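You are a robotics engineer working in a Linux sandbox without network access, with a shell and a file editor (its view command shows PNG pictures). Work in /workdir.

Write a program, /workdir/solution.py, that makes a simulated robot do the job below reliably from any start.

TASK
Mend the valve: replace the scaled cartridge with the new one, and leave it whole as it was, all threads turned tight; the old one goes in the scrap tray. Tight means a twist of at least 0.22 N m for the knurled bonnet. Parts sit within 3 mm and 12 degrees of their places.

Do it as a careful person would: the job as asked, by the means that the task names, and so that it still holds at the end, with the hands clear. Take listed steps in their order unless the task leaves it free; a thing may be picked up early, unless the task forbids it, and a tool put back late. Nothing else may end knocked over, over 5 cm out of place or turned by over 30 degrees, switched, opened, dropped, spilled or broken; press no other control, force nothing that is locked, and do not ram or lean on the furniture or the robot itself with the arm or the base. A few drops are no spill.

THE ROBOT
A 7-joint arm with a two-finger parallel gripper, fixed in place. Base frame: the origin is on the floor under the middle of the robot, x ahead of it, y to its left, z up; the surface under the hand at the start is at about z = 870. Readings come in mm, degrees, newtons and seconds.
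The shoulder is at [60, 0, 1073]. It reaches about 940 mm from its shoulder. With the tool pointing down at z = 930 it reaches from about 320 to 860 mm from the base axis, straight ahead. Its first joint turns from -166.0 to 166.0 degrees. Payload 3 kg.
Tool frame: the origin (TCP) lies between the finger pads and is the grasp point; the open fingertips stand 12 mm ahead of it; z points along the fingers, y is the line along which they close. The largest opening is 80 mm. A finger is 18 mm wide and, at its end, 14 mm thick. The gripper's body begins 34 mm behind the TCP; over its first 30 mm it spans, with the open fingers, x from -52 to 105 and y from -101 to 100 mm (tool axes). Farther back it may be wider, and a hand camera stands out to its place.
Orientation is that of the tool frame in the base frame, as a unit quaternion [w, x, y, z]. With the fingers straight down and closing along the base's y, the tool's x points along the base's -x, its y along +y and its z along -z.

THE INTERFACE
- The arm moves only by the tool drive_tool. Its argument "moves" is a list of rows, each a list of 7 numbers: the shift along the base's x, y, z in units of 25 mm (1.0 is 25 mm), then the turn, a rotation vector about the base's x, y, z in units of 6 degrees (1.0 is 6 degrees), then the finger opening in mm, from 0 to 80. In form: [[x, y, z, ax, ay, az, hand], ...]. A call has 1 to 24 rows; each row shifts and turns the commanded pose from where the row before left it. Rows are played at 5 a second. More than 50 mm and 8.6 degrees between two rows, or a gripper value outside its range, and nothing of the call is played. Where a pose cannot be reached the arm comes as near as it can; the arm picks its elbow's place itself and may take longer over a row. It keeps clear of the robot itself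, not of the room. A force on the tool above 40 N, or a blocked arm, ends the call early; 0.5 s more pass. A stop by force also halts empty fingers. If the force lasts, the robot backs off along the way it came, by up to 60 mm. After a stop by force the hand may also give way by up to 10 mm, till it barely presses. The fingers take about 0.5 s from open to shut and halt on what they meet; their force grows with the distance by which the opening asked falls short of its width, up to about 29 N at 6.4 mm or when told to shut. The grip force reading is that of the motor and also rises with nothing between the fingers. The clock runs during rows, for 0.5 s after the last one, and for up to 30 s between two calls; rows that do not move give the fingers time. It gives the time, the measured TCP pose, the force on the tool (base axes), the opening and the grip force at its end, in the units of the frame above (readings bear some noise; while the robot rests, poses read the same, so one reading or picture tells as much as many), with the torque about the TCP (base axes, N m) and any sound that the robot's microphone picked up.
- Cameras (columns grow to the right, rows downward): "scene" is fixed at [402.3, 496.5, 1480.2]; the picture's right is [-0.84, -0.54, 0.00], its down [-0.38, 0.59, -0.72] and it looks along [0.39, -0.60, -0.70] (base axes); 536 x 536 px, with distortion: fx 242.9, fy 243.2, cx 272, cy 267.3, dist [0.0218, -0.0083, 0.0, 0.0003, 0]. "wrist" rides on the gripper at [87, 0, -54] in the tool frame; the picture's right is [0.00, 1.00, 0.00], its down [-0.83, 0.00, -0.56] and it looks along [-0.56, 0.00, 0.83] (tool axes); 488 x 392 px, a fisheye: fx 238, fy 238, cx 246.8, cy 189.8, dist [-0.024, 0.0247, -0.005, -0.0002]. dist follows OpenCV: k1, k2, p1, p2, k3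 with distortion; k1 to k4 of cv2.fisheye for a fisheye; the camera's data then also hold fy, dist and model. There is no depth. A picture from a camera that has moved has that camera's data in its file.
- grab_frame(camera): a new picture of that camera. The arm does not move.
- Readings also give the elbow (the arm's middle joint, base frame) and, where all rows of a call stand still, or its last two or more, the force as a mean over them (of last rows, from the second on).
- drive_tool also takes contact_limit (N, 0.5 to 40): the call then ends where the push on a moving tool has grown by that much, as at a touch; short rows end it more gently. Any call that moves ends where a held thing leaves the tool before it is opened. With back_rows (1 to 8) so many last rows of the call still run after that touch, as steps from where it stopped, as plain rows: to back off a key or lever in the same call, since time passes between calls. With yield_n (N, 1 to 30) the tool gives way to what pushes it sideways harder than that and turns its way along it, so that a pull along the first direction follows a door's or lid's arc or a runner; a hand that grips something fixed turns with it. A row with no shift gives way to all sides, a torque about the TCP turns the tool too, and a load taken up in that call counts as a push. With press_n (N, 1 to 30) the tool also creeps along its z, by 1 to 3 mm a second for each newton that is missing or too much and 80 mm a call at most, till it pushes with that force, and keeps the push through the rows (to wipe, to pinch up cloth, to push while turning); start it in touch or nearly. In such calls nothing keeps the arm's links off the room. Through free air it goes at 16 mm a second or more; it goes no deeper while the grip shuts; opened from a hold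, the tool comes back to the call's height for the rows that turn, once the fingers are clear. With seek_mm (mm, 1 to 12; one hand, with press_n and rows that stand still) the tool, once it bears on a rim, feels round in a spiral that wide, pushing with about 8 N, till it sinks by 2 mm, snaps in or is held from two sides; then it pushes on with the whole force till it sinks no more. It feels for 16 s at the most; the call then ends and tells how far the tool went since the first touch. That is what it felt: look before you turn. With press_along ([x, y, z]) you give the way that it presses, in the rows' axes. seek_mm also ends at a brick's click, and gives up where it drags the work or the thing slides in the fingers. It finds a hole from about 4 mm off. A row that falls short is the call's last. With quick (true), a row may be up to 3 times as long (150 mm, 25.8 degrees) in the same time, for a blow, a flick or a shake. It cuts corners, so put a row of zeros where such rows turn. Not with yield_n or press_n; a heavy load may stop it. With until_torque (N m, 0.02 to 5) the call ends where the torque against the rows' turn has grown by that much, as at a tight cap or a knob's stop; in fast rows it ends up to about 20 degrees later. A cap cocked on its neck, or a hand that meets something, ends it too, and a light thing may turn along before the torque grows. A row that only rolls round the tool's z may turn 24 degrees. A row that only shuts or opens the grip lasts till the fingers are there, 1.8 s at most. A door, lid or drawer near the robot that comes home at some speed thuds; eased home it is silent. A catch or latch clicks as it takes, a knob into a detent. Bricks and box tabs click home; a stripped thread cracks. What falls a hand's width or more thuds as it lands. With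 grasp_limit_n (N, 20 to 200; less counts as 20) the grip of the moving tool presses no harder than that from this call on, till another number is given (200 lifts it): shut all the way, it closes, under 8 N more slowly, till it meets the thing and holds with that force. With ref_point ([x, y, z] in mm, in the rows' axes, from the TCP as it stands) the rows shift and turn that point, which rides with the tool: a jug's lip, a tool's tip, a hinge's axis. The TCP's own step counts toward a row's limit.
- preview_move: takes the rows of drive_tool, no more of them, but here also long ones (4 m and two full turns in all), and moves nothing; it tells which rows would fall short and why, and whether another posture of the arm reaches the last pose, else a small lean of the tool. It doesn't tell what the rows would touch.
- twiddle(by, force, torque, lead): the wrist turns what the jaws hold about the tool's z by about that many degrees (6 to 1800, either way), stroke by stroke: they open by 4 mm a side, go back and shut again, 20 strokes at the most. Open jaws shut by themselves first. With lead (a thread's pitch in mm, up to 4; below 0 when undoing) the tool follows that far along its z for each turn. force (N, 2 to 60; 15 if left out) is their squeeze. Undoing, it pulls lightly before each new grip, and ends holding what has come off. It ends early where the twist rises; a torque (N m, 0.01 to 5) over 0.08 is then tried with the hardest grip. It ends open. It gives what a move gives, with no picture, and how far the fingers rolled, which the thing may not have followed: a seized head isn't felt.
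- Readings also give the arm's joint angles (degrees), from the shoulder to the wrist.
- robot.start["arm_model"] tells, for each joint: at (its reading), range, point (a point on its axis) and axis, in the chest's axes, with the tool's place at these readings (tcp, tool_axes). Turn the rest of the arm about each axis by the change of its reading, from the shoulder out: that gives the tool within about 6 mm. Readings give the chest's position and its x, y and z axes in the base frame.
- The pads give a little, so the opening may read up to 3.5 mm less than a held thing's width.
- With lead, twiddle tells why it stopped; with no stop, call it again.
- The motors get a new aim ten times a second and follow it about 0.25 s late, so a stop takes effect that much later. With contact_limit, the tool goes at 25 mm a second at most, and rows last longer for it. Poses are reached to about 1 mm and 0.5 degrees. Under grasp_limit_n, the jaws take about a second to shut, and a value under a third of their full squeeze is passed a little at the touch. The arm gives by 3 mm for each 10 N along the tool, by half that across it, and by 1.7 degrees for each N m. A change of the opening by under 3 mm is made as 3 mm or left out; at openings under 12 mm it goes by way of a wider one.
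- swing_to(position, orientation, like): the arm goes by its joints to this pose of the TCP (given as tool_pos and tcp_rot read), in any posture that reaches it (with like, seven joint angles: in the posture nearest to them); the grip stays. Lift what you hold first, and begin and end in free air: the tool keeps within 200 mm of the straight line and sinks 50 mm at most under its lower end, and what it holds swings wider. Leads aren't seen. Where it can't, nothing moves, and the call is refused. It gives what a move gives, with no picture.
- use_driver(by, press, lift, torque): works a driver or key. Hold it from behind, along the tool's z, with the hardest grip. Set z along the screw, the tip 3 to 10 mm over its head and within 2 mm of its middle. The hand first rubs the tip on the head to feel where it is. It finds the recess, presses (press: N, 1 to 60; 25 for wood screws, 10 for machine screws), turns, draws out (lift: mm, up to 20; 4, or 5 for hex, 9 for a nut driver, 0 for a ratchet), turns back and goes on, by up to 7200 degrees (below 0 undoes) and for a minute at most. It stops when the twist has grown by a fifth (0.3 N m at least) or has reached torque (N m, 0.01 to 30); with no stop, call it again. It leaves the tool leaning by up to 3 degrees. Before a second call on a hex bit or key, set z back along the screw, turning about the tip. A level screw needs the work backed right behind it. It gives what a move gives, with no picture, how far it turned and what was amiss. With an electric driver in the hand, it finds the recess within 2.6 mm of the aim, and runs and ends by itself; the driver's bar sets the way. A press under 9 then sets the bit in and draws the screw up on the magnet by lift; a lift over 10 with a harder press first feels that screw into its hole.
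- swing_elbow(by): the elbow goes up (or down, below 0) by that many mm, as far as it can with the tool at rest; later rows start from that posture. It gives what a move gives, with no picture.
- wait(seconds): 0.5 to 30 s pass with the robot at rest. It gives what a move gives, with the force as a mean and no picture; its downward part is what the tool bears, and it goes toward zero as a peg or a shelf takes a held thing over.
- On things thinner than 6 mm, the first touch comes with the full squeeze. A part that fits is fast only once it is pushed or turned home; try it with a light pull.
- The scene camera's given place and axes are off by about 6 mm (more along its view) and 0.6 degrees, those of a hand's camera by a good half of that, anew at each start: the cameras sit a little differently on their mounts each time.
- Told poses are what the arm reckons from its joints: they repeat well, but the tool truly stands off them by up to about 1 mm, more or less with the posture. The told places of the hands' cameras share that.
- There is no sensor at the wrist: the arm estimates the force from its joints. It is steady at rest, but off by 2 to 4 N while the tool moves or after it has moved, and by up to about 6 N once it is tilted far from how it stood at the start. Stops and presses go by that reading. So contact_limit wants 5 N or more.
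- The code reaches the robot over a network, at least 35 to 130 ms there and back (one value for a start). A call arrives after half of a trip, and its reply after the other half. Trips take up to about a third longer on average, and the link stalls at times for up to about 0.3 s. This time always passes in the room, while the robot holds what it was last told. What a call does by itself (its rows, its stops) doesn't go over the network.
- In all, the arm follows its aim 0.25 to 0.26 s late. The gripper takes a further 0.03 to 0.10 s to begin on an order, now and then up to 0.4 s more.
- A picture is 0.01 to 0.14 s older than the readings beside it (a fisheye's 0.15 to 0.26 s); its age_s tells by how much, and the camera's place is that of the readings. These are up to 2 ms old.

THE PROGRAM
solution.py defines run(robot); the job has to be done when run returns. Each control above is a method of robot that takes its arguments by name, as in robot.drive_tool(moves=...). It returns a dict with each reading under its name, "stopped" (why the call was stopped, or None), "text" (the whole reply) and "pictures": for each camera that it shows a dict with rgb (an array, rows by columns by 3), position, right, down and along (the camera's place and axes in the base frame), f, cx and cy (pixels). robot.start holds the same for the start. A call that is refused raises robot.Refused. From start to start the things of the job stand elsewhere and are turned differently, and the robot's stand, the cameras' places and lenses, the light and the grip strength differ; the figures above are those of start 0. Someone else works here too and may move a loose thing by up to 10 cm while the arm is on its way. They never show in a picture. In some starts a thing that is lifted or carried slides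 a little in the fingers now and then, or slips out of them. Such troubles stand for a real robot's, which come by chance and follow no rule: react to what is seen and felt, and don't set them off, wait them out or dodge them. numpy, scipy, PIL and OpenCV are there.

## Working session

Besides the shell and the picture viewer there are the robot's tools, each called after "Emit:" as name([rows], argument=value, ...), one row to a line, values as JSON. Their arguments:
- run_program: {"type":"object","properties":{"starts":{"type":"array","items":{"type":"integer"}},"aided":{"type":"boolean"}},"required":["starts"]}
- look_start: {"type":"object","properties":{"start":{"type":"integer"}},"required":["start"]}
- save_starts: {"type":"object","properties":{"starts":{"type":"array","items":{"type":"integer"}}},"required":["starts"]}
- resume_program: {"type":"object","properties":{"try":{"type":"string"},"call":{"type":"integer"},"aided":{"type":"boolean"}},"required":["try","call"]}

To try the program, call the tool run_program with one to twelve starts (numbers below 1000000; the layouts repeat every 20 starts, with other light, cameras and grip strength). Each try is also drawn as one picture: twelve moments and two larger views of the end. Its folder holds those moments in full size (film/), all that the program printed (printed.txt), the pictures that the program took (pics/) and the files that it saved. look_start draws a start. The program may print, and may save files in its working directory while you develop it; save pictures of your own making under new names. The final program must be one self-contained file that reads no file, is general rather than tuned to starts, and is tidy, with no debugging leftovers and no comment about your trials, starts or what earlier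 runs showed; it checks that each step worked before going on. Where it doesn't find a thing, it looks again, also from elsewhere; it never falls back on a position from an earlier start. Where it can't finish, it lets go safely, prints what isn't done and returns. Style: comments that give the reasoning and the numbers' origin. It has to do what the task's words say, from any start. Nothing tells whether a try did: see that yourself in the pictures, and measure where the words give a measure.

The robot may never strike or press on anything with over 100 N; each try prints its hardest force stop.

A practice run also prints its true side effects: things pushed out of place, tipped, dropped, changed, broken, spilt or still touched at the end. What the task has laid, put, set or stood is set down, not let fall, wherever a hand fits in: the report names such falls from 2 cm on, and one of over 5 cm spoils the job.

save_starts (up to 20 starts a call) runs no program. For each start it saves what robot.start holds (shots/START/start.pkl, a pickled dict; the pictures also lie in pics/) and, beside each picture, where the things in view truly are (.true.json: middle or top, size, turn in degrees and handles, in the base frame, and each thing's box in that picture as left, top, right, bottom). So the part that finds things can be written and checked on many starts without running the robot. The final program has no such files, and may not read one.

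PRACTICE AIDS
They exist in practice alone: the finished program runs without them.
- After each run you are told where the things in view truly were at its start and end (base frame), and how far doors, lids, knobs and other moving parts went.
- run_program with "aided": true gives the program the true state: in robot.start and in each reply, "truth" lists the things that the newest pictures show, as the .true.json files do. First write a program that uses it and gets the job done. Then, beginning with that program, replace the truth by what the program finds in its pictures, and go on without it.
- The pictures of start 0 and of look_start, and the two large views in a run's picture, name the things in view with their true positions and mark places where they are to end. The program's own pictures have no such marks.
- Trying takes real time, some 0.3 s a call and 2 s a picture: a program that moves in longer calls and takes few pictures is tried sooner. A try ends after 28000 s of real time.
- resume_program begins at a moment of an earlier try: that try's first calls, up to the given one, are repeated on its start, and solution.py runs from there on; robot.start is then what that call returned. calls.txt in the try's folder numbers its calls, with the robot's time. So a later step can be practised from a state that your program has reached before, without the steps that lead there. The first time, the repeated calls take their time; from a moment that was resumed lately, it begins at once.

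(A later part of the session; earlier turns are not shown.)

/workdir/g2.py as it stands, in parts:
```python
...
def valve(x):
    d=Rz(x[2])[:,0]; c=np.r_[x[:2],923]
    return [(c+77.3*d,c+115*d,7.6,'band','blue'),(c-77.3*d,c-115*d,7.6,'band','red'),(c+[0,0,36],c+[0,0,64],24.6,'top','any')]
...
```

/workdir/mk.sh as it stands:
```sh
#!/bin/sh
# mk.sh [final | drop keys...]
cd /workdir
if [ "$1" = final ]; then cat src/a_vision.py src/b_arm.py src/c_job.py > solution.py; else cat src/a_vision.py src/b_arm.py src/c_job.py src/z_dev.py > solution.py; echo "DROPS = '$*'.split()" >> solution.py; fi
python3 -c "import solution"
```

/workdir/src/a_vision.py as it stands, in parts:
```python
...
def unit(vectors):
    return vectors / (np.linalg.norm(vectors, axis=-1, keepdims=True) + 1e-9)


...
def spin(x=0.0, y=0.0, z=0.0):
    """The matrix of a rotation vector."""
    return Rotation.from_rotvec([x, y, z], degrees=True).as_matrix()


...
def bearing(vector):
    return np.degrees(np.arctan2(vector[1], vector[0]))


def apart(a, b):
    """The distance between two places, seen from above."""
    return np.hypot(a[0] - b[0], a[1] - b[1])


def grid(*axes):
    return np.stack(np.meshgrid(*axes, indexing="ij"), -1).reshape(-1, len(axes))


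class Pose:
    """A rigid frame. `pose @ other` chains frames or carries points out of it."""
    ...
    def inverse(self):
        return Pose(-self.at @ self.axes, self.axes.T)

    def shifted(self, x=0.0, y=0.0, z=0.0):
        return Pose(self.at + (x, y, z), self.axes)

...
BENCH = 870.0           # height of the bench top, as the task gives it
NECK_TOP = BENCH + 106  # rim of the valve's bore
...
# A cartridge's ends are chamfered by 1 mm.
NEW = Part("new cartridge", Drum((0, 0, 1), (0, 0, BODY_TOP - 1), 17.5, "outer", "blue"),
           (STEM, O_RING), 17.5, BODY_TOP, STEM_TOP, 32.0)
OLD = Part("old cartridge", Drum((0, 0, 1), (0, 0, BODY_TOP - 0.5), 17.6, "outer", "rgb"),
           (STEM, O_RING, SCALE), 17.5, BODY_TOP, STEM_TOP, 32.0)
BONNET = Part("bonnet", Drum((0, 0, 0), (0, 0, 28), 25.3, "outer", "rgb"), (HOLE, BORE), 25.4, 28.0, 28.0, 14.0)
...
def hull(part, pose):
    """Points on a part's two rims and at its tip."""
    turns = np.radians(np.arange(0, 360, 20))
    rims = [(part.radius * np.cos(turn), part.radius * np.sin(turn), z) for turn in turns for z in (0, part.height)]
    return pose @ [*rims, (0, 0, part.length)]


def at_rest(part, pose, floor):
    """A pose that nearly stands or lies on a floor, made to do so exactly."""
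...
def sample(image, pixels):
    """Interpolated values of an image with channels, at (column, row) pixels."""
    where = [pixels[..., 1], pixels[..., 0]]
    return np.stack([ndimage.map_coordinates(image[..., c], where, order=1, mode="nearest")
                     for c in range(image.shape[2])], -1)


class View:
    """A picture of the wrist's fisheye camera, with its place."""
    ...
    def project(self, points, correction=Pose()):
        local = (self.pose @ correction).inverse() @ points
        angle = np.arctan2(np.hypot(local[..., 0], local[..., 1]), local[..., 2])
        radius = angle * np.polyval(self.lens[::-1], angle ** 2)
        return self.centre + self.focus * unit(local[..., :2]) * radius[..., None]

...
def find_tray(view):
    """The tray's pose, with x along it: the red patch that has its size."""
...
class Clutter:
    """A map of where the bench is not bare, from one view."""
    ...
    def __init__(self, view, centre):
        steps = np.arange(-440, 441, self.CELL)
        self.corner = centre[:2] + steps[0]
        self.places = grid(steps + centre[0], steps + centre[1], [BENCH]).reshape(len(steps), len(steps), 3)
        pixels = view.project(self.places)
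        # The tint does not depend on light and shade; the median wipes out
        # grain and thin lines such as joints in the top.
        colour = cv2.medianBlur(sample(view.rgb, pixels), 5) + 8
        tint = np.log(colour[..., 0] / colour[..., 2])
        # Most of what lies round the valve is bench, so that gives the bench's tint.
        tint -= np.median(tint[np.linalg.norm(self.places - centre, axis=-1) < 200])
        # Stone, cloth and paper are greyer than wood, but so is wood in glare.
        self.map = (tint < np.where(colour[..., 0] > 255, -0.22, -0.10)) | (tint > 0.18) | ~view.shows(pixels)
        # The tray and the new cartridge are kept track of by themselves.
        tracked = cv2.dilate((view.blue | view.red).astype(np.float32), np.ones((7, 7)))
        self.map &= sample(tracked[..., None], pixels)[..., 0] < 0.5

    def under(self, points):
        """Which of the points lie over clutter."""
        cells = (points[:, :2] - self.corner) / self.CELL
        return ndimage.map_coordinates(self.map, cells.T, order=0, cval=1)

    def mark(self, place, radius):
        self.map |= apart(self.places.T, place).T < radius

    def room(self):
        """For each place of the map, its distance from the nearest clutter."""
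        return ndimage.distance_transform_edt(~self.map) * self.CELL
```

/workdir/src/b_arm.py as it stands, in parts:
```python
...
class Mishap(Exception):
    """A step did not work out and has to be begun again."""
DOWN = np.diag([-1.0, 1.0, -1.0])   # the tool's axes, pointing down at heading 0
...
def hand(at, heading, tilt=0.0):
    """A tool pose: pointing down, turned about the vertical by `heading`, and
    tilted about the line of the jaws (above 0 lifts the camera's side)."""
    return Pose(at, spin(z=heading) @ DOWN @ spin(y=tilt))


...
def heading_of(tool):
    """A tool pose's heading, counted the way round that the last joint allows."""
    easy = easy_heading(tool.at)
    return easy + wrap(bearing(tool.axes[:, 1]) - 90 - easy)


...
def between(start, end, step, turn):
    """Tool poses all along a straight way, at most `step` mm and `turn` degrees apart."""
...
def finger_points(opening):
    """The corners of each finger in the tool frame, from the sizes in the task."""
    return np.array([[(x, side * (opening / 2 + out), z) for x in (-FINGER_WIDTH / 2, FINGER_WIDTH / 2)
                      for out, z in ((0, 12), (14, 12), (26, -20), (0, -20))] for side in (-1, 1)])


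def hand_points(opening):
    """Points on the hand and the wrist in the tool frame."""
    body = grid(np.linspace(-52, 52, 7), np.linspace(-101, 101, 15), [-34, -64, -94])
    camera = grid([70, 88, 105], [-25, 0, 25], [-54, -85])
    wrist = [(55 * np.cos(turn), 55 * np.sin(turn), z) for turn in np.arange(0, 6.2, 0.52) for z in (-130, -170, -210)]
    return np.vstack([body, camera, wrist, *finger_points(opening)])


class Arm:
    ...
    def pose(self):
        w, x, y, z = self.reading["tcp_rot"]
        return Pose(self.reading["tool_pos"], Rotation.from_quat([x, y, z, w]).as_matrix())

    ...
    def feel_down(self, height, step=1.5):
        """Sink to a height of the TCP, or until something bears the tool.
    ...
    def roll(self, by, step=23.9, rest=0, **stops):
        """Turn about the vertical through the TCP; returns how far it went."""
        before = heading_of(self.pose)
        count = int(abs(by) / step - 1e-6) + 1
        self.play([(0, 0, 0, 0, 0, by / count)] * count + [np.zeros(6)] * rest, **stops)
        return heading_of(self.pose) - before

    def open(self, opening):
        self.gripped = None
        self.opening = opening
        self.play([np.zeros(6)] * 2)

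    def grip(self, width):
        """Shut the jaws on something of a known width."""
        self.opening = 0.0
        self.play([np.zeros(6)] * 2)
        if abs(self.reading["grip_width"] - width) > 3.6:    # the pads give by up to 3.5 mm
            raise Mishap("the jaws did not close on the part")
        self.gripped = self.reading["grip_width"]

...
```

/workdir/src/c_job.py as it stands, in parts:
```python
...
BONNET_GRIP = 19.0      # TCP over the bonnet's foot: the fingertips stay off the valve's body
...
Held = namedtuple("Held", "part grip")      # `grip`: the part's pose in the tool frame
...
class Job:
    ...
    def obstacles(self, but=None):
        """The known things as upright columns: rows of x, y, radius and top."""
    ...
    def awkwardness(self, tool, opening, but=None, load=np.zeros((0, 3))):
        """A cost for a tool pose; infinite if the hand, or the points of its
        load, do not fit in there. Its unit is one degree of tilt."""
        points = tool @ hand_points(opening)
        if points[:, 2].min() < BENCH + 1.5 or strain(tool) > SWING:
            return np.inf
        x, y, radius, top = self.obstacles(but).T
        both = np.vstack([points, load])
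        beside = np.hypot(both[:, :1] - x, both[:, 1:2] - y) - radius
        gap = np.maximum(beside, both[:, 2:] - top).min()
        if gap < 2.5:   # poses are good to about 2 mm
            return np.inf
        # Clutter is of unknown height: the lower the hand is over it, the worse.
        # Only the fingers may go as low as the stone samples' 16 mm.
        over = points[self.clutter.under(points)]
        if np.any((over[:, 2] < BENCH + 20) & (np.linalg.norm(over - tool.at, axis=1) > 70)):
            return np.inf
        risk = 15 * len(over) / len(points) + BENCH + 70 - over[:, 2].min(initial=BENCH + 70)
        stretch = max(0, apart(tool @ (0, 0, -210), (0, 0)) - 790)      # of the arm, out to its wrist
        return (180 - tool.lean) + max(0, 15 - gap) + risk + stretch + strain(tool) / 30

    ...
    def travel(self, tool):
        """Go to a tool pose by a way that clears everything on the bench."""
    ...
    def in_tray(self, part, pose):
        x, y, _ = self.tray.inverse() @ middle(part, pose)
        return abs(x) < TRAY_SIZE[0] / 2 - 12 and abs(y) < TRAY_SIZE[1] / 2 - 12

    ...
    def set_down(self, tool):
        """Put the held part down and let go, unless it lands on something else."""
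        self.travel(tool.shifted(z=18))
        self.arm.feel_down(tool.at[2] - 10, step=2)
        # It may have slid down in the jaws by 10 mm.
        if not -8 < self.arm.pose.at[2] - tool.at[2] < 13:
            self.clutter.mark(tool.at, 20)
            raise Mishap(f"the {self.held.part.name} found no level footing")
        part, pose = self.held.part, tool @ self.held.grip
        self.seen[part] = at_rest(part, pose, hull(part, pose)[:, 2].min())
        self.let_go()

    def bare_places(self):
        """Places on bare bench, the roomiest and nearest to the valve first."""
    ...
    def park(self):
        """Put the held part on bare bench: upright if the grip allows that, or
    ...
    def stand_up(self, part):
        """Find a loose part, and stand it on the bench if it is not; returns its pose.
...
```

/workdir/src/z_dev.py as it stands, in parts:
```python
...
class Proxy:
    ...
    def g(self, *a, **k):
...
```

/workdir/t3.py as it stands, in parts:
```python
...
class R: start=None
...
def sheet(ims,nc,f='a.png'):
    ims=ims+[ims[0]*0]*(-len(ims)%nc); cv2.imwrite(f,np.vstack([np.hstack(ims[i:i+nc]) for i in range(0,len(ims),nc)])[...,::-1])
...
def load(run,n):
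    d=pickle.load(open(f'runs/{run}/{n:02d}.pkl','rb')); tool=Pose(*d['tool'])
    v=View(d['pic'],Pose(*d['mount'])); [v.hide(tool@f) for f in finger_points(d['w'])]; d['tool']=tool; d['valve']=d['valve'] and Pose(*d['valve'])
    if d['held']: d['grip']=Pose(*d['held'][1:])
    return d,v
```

View /workdir/a.png

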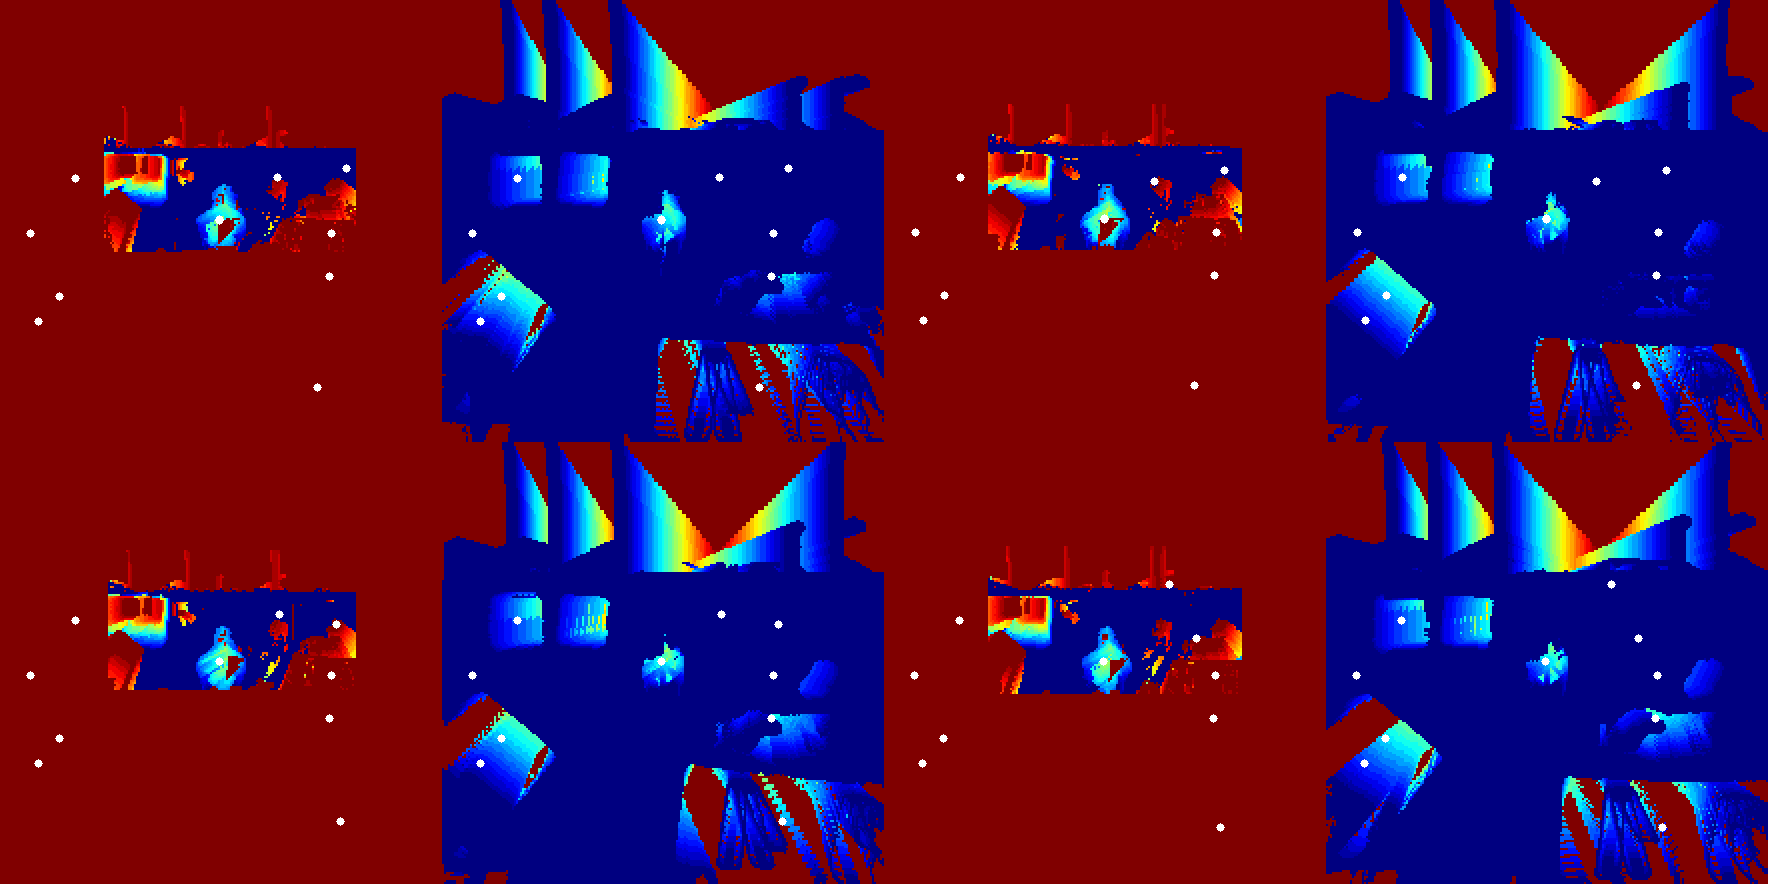

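```bash
cd /workdir && cp -r src src_v3 && python3 - <<'E'
import re
p='src/a_vision.py'; s=open(p).read()
s=s.replace('''        self.map &= sample(tracked[..., None], pixels)[..., 0] < 0.5

    def under(self, points):
        """Which of the points lie over clutter."""
        cells = (points[:, :2] - self.corner) / self.CELL
        return ndimage.map_coordinates(self.map, cells.T, order=0, cval=1)
''','''        self.map &= sample(tracked[..., None], pixels)[..., 0] < 0.5
        # Tall things, like the lamp and the leaflet, hide a patch of over 160 mm
        # across, and may overhang it. On the robot's side such a patch is the floor.
        cores = ndimage.distance_transform_edt(ndimage.binary_fill_holes(self.map)) * self.CELL > 80
        cores &= apart(self.places.T, (0, 0)).T > apart(centre, (0, 0))
        self.tall = ndimage.distance_transform_edt(~cores) * self.CELL < 80 + 35

    def under(self, points, tall=False):
        """Which of the points lie over clutter, or over tall clutter."""
        cells = (points[:, :2] - self.corner) / self.CELL
        return ndimage.map_coordinates(self.tall if tall else self.map, cells.T, order=0, mode="nearest")
''')
open(p,'w').write(s)
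E
./mk.sh; cat > t23.py <<'E'
import sys,glob
from t3 import *
ims=[]
runs=sys.argv[1:]
for run in runs:
    d,_=load(run,4); d8,_=load(run,9); v=View(d['pic'],Pose(*d8['mount'])); valve=d8['valve']; T=d8['truth']
    c=Clutter(v,valve.at)
    im=sample(v.rgb,v.project(c.places))*0.8
    im[c.map]=im[c.map]*0.5+(0,0,120); e=c.tall&~ndimage.binary_erosion(c.tall); im[e]=(255,0,0)
    im=cv2.resize(im.clip(0,255).astype(np.uint8),None,fx=1.5,fy=1.5).copy()
    for k,x in T.items():
        if 'centre' in x and 'flood' in k:
            p=(np.array(x['centre'][:2])-c.corner)/4*1.5; cv2.circle(im,(int(p[1]),int(p[0])),3,(255,255,255),-1)
    ims.append(im)
sheet(ims,5)
E
ls runs | tr '\n' ' ' | cut -c1-3000 | tail -c 900
```

```text
002_start1 003_start0 004_start0 005_start0 006_start0 007_start0 008_start0 009_start0 010_start0 011_start1 011_start2 011_start3 011_start4 012_start1 012_start2 012_start3 012_start4 012_start5 012_start6 012_start7 012_start8 013_start1 013_start5 014_start10 014_start9 015_start10 015_start11 015_start12 015_start13 015_start14 015_start15 015_start16 015_start17 016_start1 017_start1 018_start1 019_start1 020_start10 020_start11 020_start12 020_start13 020_start14 020_start17 021_start0 021_start1 021_start2 021_start3 022_start15 022_start16 022_start4 022_start5 022_start6 022_start7 022_start8 022_start9 023_start15 023_start18 023_start19 024_start2 024_start6 024_start9 025_start13 025_start2 025_start6 026_start10 026_start12 026_start18 026_start19 027_start13 027_start2 
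```

```bash
cd /workdir && python3 t23.py 021_start0 021_start1 021_start2 021_start3 022_start4 022_start5 022_start6 022_start7 022_start8 022_start9 026_start10 020_start11 026_start12 027_start13 020_start14 023_start15 022_start16 020_start17 026_start18 026_start19
```

```text
(no output)
```

View /workdir/a.png

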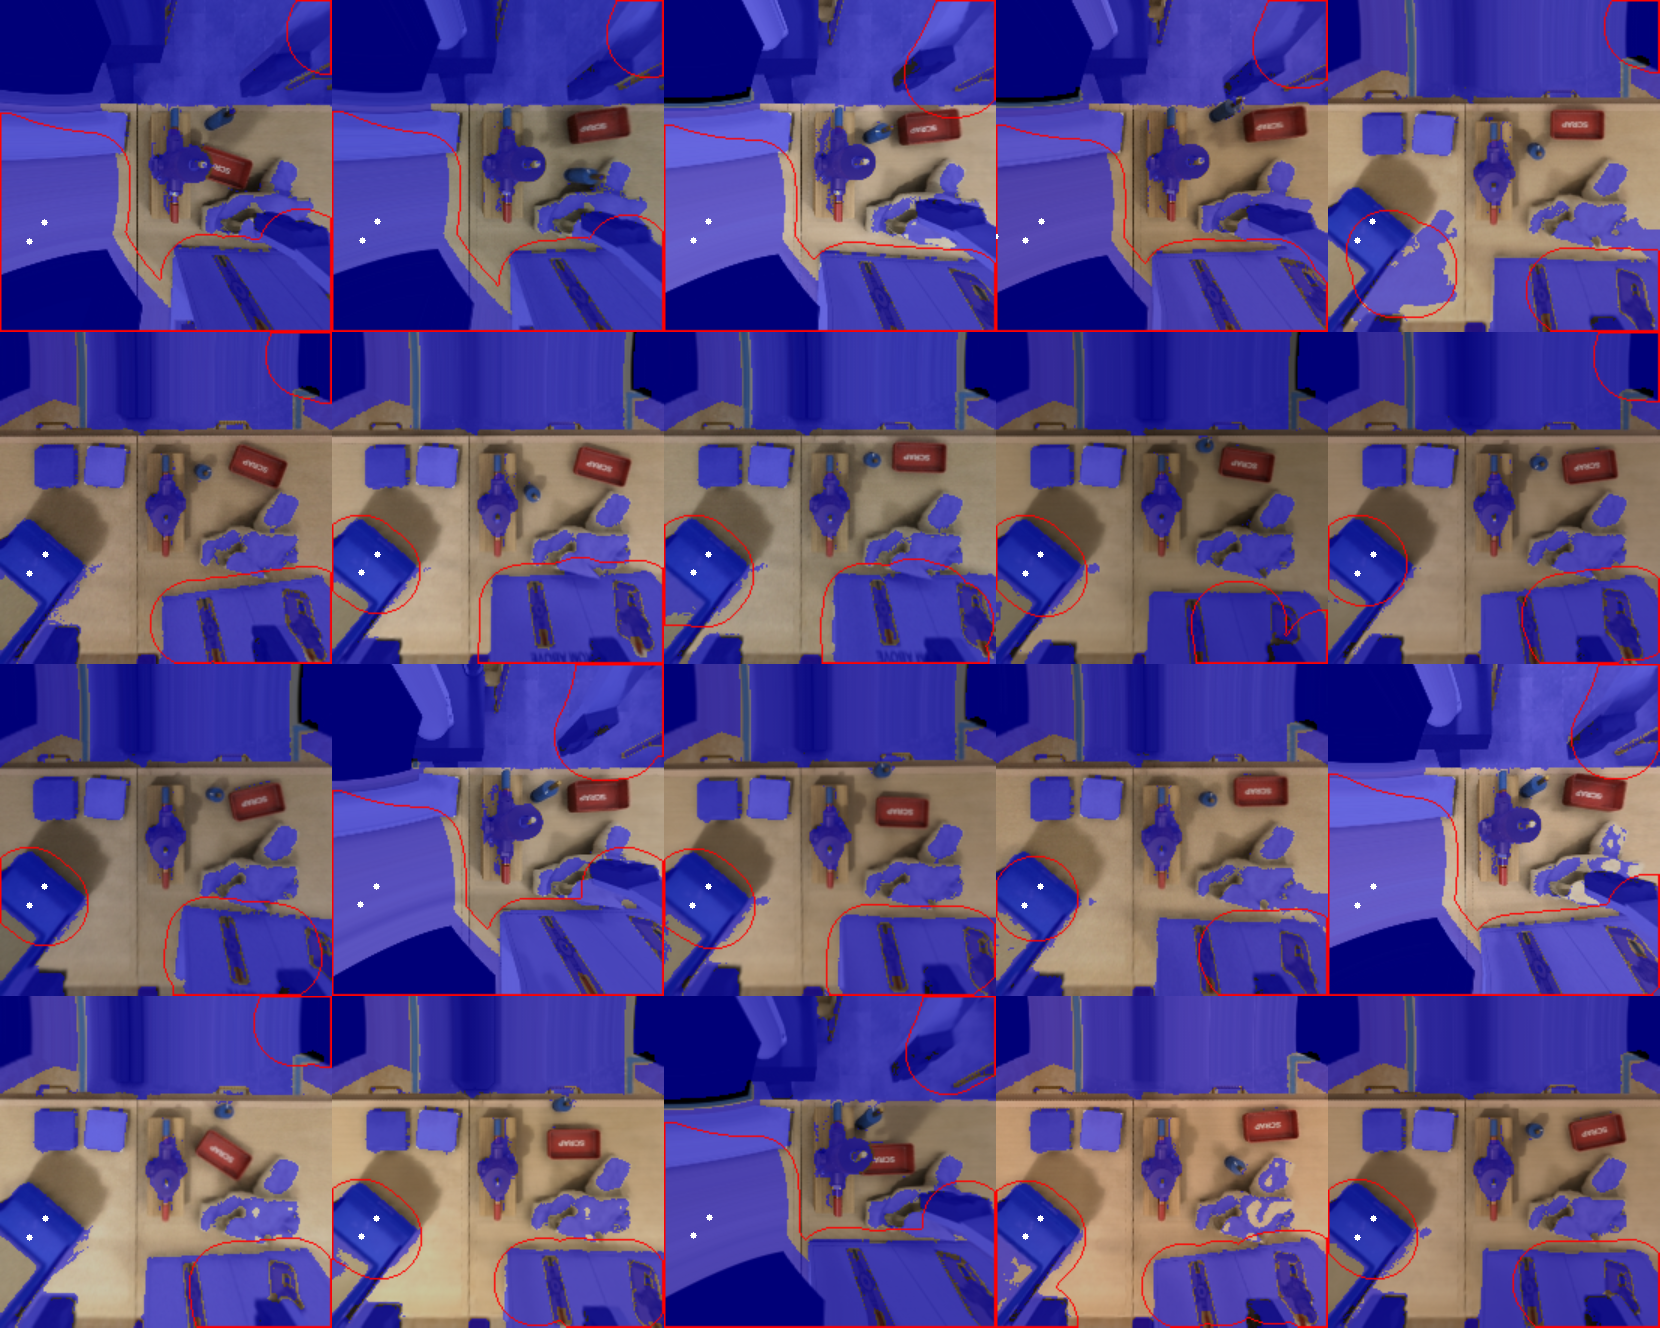

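```bash
cd /workdir && python3 - <<'E'
p='src/a_vision.py'; s=open(p).read()
s=s.replace('''        # Tall things, like the lamp and the leaflet, hide a patch of over 160 mm
        # across, and may overhang it. On the robot's side such a patch is the floor.
        cores = ndimage.distance_transform_edt(ndimage.binary_fill_holes(self.map)) * self.CELL > 80
        cores &= apart(self.places.T, (0, 0)).T > apart(centre, (0, 0))
        self.tall = ndimage.distance_transform_edt(~cores) * self.CELL < 80 + 35
''','''        # Tall things, like the lamp and the leaflet, hide a patch over 130 mm wide,
        # which they may overhang. On the robot's side such a patch is the floor.
        cores = ndimage.distance_transform_edt(ndimage.binary_fill_holes(self.map)) * self.CELL > 65
        cores &= self.places[..., 0] > centre[0]
        self.tall = ndimage.distance_transform_edt(~cores) * self.CELL < 65 + 35
''')
open(p,'w').write(s)
E
./mk.sh; python3 t23.py 022_start4 022_start5 022_start6 022_start7 022_start8 022_start9 026_start10  026_start12 027_start13 023_start15 022_start16 026_start18 026_start19 027_start2 024_start9; python3 -c "
import cv2; im=cv2.imread('a.png'); cv2.imwrite('a.png',cv2.resize(im,None,fx=.75,fy=.75,interpolation=cv2.INTER_AREA))"
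```

```text
(no output)
```

View /workdir/a.png

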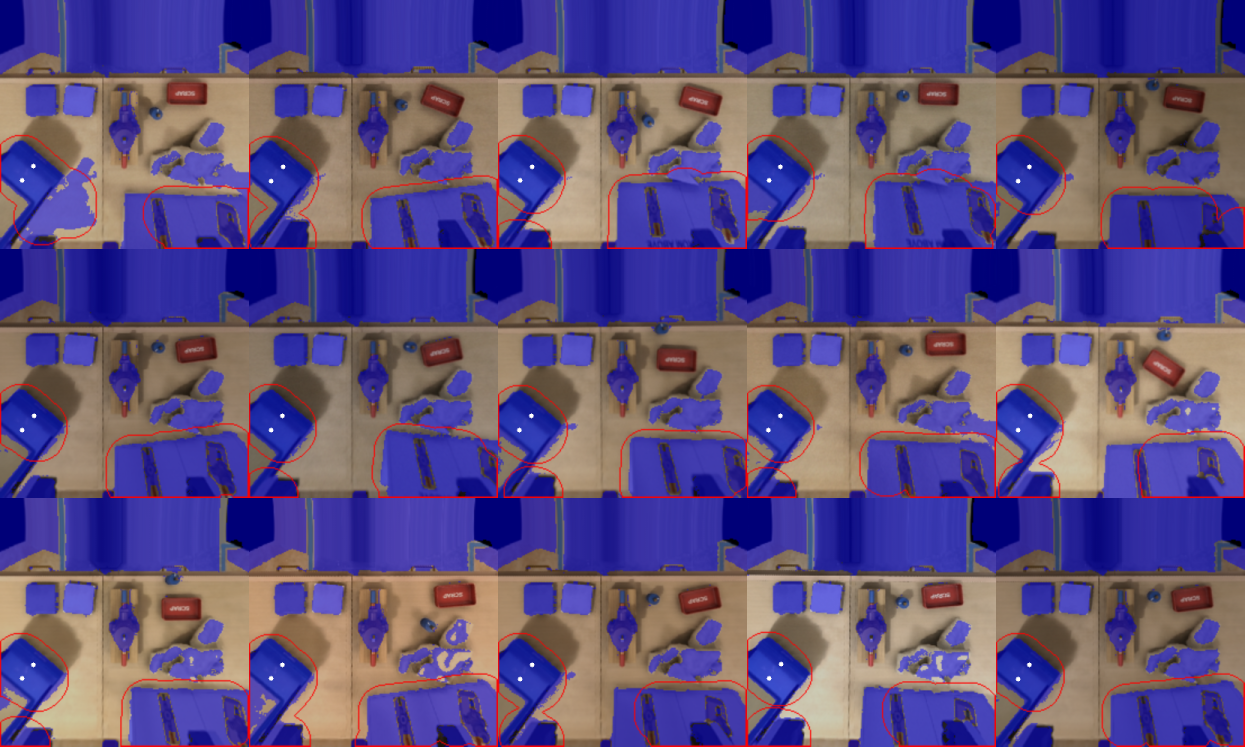

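```bash
cd /workdir && cat > t24.py <<'E'
from t3 import *
run='027_start13'
d8,_=load(run,9); valve=d8['valve']; mount=Pose(*d8['mount'])
vs=[View(load(run,n)[0]['pic'],mount) for n in (2,3,4)]
ims=[]
for h in (20,80,140,200):
    P=grid(np.arange(-100,400,1.5)+valve.at[0],np.arange(-500,-50,1.5)+valve.at[1],[BENCH+h]).reshape(334,300,3)
    a,b=[sample(v.rgb,v.project(P)) for v in (vs[0],vs[2])]
    im=((a+b)/2).astype(np.uint8).copy()
    for x in range(-100,400,100): cv2.line(im,(0,int((x+100)/1.5)),(8,int((x+100)/1.5)),(255,0,0),1)
    for y in range(-500,-50,100): cv2.line(im,(int((y+500)/1.5),0),(int((y+500)/1.5),8),(255,0,0),1)
    cv2.putText(im,str(h),(10,30),0,.6,(0,0,0),1); ims.append(im)
sheet(ims,4)
E
python3 t24.py; python3 -c "
import cv2; im=cv2.imread('start0/pics/000_scene.png'); a=cv2.imread('a.png'); c=cv2.resize(im[150:330,200:420],None,fx=3,fy=3,interpolation=cv2.INTER_CUBIC); import numpy as np
c=cv2.resize(c,(int(c.shape[1]*334/c.shape[0]),334)); cv2.imwrite('a.png',np.hstack([a,c]))"
```

```text
(no output)
```

View /workdir/a.png

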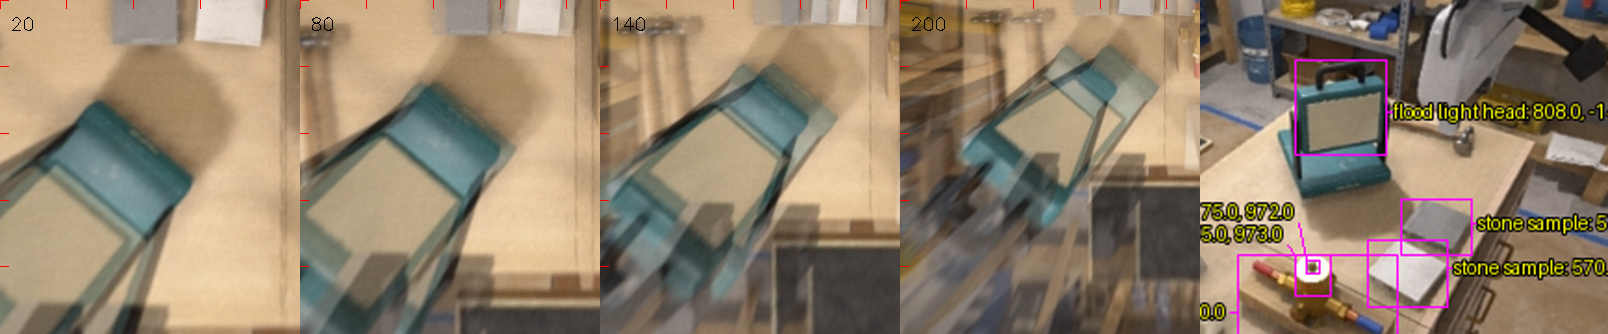

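```bash
cd /workdir && python3 - <<'E'
p='src/a_vision.py'; s=open(p).read()
s=s.replace('''        # Tall things, like the lamp and the leaflet, hide a patch over 130 mm wide,
        # which they may overhang. On the robot's side such a patch is the floor.
''','''        # Tall things, like the lamp and the leaflet, hide a patch over 130 mm wide
        # and get a berth of 35 mm. On the robot's side such a patch is the floor.
''')
open(p,'w').write(s)
p='src/b_arm.py'; s=open(p).read()
s=s.replace('''    """Points on the hand and the wrist in the tool frame."""
    body = grid(np.linspace(-52, 52, 7), np.linspace(-101, 101, 15), [-34, -64, -94])
    camera = grid([70, 88, 105], [-25, 0, 25], [-54, -85])
    wrist = [(55 * np.cos(turn), 55 * np.sin(turn), z) for turn in np.arange(0, 6.2, 0.52) for z in (-130, -170, -210)]
    return np.vstack([body, camera, wrist, *finger_points(opening)])
''','''    """Points on the hand and the wrist in the tool frame. Along the edges that
    may come lowest they lie so close that the tray's rim cannot pass between."""
    body = grid(np.linspace(-52, 52, 7), np.linspace(-101, 101, 21), [-34])
    back = grid([-52, 0, 52], np.linspace(-101, 101, 9), [-64, -94])
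    camera = grid(np.linspace(60, 105, 6), np.linspace(-25, 25, 6), [-54, -85])
    wrist = [(55 * np.cos(turn), 55 * np.sin(turn), z) for turn in np.arange(0, 6.2, 0.52) for z in (-130, -170, -210)]
    return np.vstack([body, back, camera, wrist, *finger_points(opening)])
''')
open(p,'w').write(s)
p='src/c_job.py'; s=open(p).read()
s=s.replace('''        risk = 15 * len(over) / len(points) + BENCH + 70 - over[:, 2].min(initial=BENCH + 70)
''','''        risk = 15 * len(over) / len(points) + BENCH + 70 - over[:, 2].min(initial=BENCH + 70)
        risk += 200 * np.sum(self.clutter.under(points, tall=True))
''')
s=s.replace('''        self.travel(tool.shifted(z=18))
        self.arm.feel_down(tool.at[2] - 10, step=2)
        # It may have slid down in the jaws by 10 mm.
        if not -8 < self.arm.pose.at[2] - tool.at[2] < 13:
            self.clutter.mark(tool.at, 20)
            raise Mishap(f"the {self.held.part.name} found no level footing")
''','''        try:
            self.travel(tool.shifted(z=18))
            self.arm.feel_down(tool.at[2] - 10, step=2)
            # It may have slid down in the jaws by 10 mm.
            if not -8 < self.arm.pose.at[2] - tool.at[2] < 13:
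                raise Mishap(f"the {self.held.part.name} found no level footing")
        except Mishap:
            if self.arm.gripped:    # no slip, so something is in the way there
                self.clutter.mark(tool.at, 20)
            raise
''')
open(p,'w').write(s)
E
./mk.sh; cat t19.py
```

```text
from t3 import *
j=Job(R()); j.valve=Pose((605,225,BENCH),spin(z=180)); j.valve_top=float(sys.argv[1]); j.tray=Pose((520,470,874),spin(z=95))
class C:
    def under(s,p): return np.zeros(len(p),bool)
j.clutter=C(); rng=np.random.default_rng(0)
cols=j.obstacles()
def grasps(part,pose,skews,cants,lifts,stem):
    along=bearing(pose.axes[:,2])
    holds=[(along+t+s,part.hold,2*part.radius/np.cos(np.radians(s))+18*abs(np.tan(np.radians(s)))) for t in (0,180) for s in skews]
    holds+=[(along+t,part.length/2,part.length) for t in (90,270)]
    if stem: holds+=[(along+t,53,10) for t in (0,180)]
    for h,z,w in holds:
        for lift in lifts:
            at=pose@(0,0,z); at[2]=BENCH+lift
            for tilt in (0,18,-18,30,-30,42):
                for c in cants:
                    yield hand(at,h,tilt)@Pose(axes=spin(x=c)),w+9
poses=[]
while len(poses)<120:
    p=j.valve.at+(*rng.uniform(-130,130,2),17.5); pose=Pose(p,spin(z=rng.uniform(0,360))@spin(y=90))@Pose((0,0,-21))
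    H=np.vstack([hull(OLD,pose),pose@[(0,0,21),(0,0,50)]]); b=np.hypot(H[:,:1]-cols[:,0],H[:,1:2]-cols[:,1])-cols[:,2]
    if b.min()>0 and b.min()<70: poses.append(pose)
for name,a in dict(base=((0,),(0,),(19,),0),lift=((0,),(0,),(19,24),0),stem=((0,),(0,),(19,24),1),cant=((0,),(0,13,-13),(19,24),0),skew=((0,15,-15,30,-30),(0,),(19,24),0),both=((0,15,-15,30,-30),(0,13,-13),(24,),0),all=((0,15,-15,30,-30),(0,13,-13),(24,),1)).items():
    ok=[any(np.isfinite(j.awkwardness(t,w)) for t,w in grasps(OLD,p,*a)) for p in poses]
    print(name,np.mean(ok).round(2))
print([ (j.valve.inverse()@middle(OLD,p))[:2].round().tolist()+[round(bearing(p.axes[:,2]))] for p,o in zip(poses,ok) if not o])
```

```bash
cd /workdir && cat > t25.py <<'E'
from t3 import *
import time
rng=np.random.default_rng(int(sys.argv[1]))
def setup(run):
    d,_=load(run,4); d8,_=load(run,9); mount=Pose(*d8['mount']); v=View(d['pic'],mount)
    j=Job(R()); j.valve=d8['valve']; j.clutter=Clutter(v,j.valve.at); j.tray=find_tray(View(load(run,3)[0]['pic'],mount)); j.valve_top=NECK_TOP
    j.arm.reaches=lambda *t: all(apart(x@(0,0,-210),(0,0))<850 for x in t); T=d8['truth']
    def put(tool):
        q=Rotation.from_matrix(tool.axes).as_quat(); j.arm.reading=dict(tool_pos=tool.at,tcp_rot=np.roll(q,1),grip_width=35)
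    put(hand(j.valve.at+(0,0,200),90)); j.put=put
    j.held=Held(BONNET,Pose((0,0,BONNET_GRIP),DOWN)); j.arm.gripped=50
    def set_down(tool):
        part,pose=j.held.part,tool@j.held.grip; put(tool)
        pose=at_rest(part,pose,hull(part,pose)[:,2].min())
        if pose.lean>45: pose=pose.shifted(*(np.cross(pose.axes[:,2],(0,0,1))*rng.normal()*8))
        j.seen[part]=pose; j.held=None; j.steps.append(f'put{(pose.at-j.valve.at)[:2].round().astype(int).tolist()}h{heading_of(tool):.0f}t{180-tool.lean:.0f}c{j.awkwardness(tool,47,part):.0f}')
    j.set_down=set_down; j.steps=[]; j.park(); j.first=j.steps[0]
    j.seen[OLD]=Pose(j.tray.at); j.locate=lambda part: j.seen[part]
    def pick(part,pose,g):
        j.steps.append(f'get h{heading_of(g.tool):.0f}t{180-g.tool.lean:.0f}c{j.awkwardness(g.tool,g.opening,part):.0f}')
        put(g.tool); grip=g.tool.inverse()@pose; axis=grip.axes[:,2]
        square=unit(axis*((0,1,0) if abs(axis[1])>.8 else (1,0,1))); grip=Pose(axes=spin(*np.degrees(np.cross(axis,square))))@grip
        j.held=Held(part,grip.shifted(y=-(grip@(0,0,part.length/2))[1])); j.arm.gripped=g.width; del j.seen[part]
    j.pick=pick
    return j,np.array(T['new cartridge']['centre'])
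for run in sys.argv[2:]:
    j,n0=setup(run); print(run,j.valve.at.round(),'bonnet',j.first)
    for k in range(3):
        cols=j.obstacles(NEW)
        while 1:
            p=j.valve.at+(n0-j.valve.at)*rng.uniform(.3,1)+rng.normal(size=3)*45; p[2]=BENCH+17.5
            pose=Pose(p,spin(z=rng.uniform(0,360))@spin(y=90))@Pose((0,0,-21))
            H=np.vstack([hull(NEW,pose),pose@[(0,0,21),(0,0,50)]]); b=np.hypot(H[:,:1]-cols[:,0],H[:,1:2]-cols[:,1])-cols[:,2]
            if b.min()>0 and not j.clutter.under(H).any() and not j.in_tray(NEW,pose): break
        j.seen[NEW]=pose; j.steps=[]; j.held=None; t=time.time()
        try: j.stand_up(NEW); r='ok'
        except Mishap as m: r=str(m)
        print('  ',(p-j.valve.at)[:2].round().astype(int),round(bearing(pose.axes[:,2])),r,f'{time.time()-t:.0f}s',' '.join(j.steps).replace(', ',',')[:260])
E
python3 t25.py 0 027_start13 027_start2 022_start6 022_start9 022_start16 026_start18
```

```text
027_start13 [605. 127. 870.] bonnet put[0, 132]h60t0c7
   [-70 114] -67 ok 19s get h98t0c14 put[112,-183]h-45t0c3 get h-45t0c3 put[117,-178]h-45t0c3 get h-45t0c3 put[115,-180]h-45t0c3 get h-45t0c3 put[106,-190]h-45t0c3 get h-45t33c93 put[88,-162]h90t42c49
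   [-110  111] 12 the new cartridge could not be stood up 38s get h102t0c23 put[80,-107]h-30t16c29 get h-30t10c25 put[76,-105]h-30t16c30 get h-30t18c27 put[75,-104]h-30t16c30 get h-30t18c28 put[73,-103]h-30t16c30 get h-30t18c29 put[68,-100]h-30t16c30 get h60t33c83 put[88,-162]h90t42c49
   [-57 130] -127 ok 16s get h143t26c50 put[120,-113]h105t10c12 get h-75t10c14 put[71,-101]h-30t20c33 get h60t33c82 put[88,-162]h90t42c49
027_start2 [607. 225. 870.] bonnet put[88, -128]h90t0c1
   [-118   80] -112 the new cartridge could not be stood up 22s get h83t10c46 put[43,188]h45t16c57 get h45t0c14 put[42,189]h45t6c23 get h45t0c14 put[38,193]h45t6c23 get h45t0c1 put[40,191]h45t6c27 get h45t0c14 put[40,192]h45t6c23 get h45t0c1 put[45,186]h45t6c27
   [-36 160] 116 ok 12s get h116t0c2 put[52,171]h165t0c4 get h75t0c14 put[73,93]h30t22c104 get h-60t33c90 put[19,134]h120t42c44
   [-58 124] 30 the new cartridge could not be stood up 40s get h120t0c12 put[-9,146]h45t12c16 get h45t18c25 put[-4,152]h45t14c17 get h45t10c20 put[5,160]h45t12c17 get h45t0c15 put[-2,154]h45t12c16 get h45t10c17 put[-5,150]h45t12c17 get h45t18c20 put[6,161]h45t14c17
022_start6 [706. 225. 870.] bonnet put[-108, 124]h135t0c20
   [-64 129] 108 ok 19s get h18t10c24 put[69,-107]h150t4c33 get h-30t0c27 put[56,-99]h-30t8c26 get h75t0c25 put[6,-81]h105t0c28 get h105t33c84 put[32,-162]h90t42c83
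   [75 81] 149 there is no room for the hand to take the new cartridge 1s 
   [58 70] -7 there is no room for the hand to take the new cartridge 1s 
022_start9 [554. 175. 870.] bonnet put[88, -128]h90t0c1
   [-79 154] -64 the new cartridge could not be stood up 20s get h116t0c5 put[-22,84]h-60t0c15 get h-60t10c23 put[-22,84]h-60t10c20 get h-60t10c23 put[-9,92]h-60t10c20 get h-60t0c12 put[-6,94]h-60t0c15 get h-60t0c10 put[-14,89]h-60t0c15 get h-60t0c15 put[-20,85]h-60t0c15
   [-20 105] 87 ok 5s get h87t18c28 put[66,89]h120t26c82 get h-60t33c90 put[18,138]h135t42c47
   [-52  93] -134 the new cartridge could not be stood up 36s get h76t26c36 put[-7,152]h135t26c34 get h44t10c22 put[-9,150]h45t2c18 get h45t10c23 put[-8,151]h45t2c18 get h45t10c22 put[12,171]h45t2c18 get h45t0c14 put[-9,151]h45t2c17 get h45t10c22 put[-3,156]h45t2c18
022_start16 [556. 176. 870.] bonnet put[56, -164]h-15t0c3
   [-139  105] -125 the new cartridge could not be stood up 38s get h145t10c44 put[201,-70]h135t0c3 get h135t0c3 put[210,-99]h90t0c1 get h90t10c17 put[210,-96]h90t0c1 get h90t10c17 put[210,-92]h90t0c1 get h90t0c1 put[210,-104]h90t0c1 get h90t10c17 put[210,-90]h90t0c1
   [-89 165] -176 there is no room for the hand to take the new cartridge 1s 
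   [-116  167] -91 the new cartridge could not be stood up 27s get h179t18c60 put[196,-65]h135t0c3 get h135t0c3 put[210,-107]h90t0c1 get h150t26c442 put[151,-147]h90t26c27 get h91t18c25 put[158,-146]h105t18c20 get h-75t0c12 put[172,-61]h120t0c2 get h-60t10c14 put[161,-68]h-60t10c14
026_start18 [655. 126. 870.] bonnet put[-20, 128]h-60t0c4
   [ 35 157] 23 ok 7s get h23t0c15 put[71,-188]h135t10c39 get h-45t33c95 put[87,-142]h105t42c53
   [  6 170] -31 ok 19s get h59t0c14 put[73,-102]h-30t16c30 get h-30t18c30 put[67,-99]h-30t16c30 get h60t33c83 put[87,-142]h105t42c53
   [ 54 152] 66 ok 14s get h-24t0c18 put[24,-183]h-30t0c3 get h60t0c14 put[68,-191]h135t10c39 get h-45t33c92 put[87,-142]h105t42c53
```

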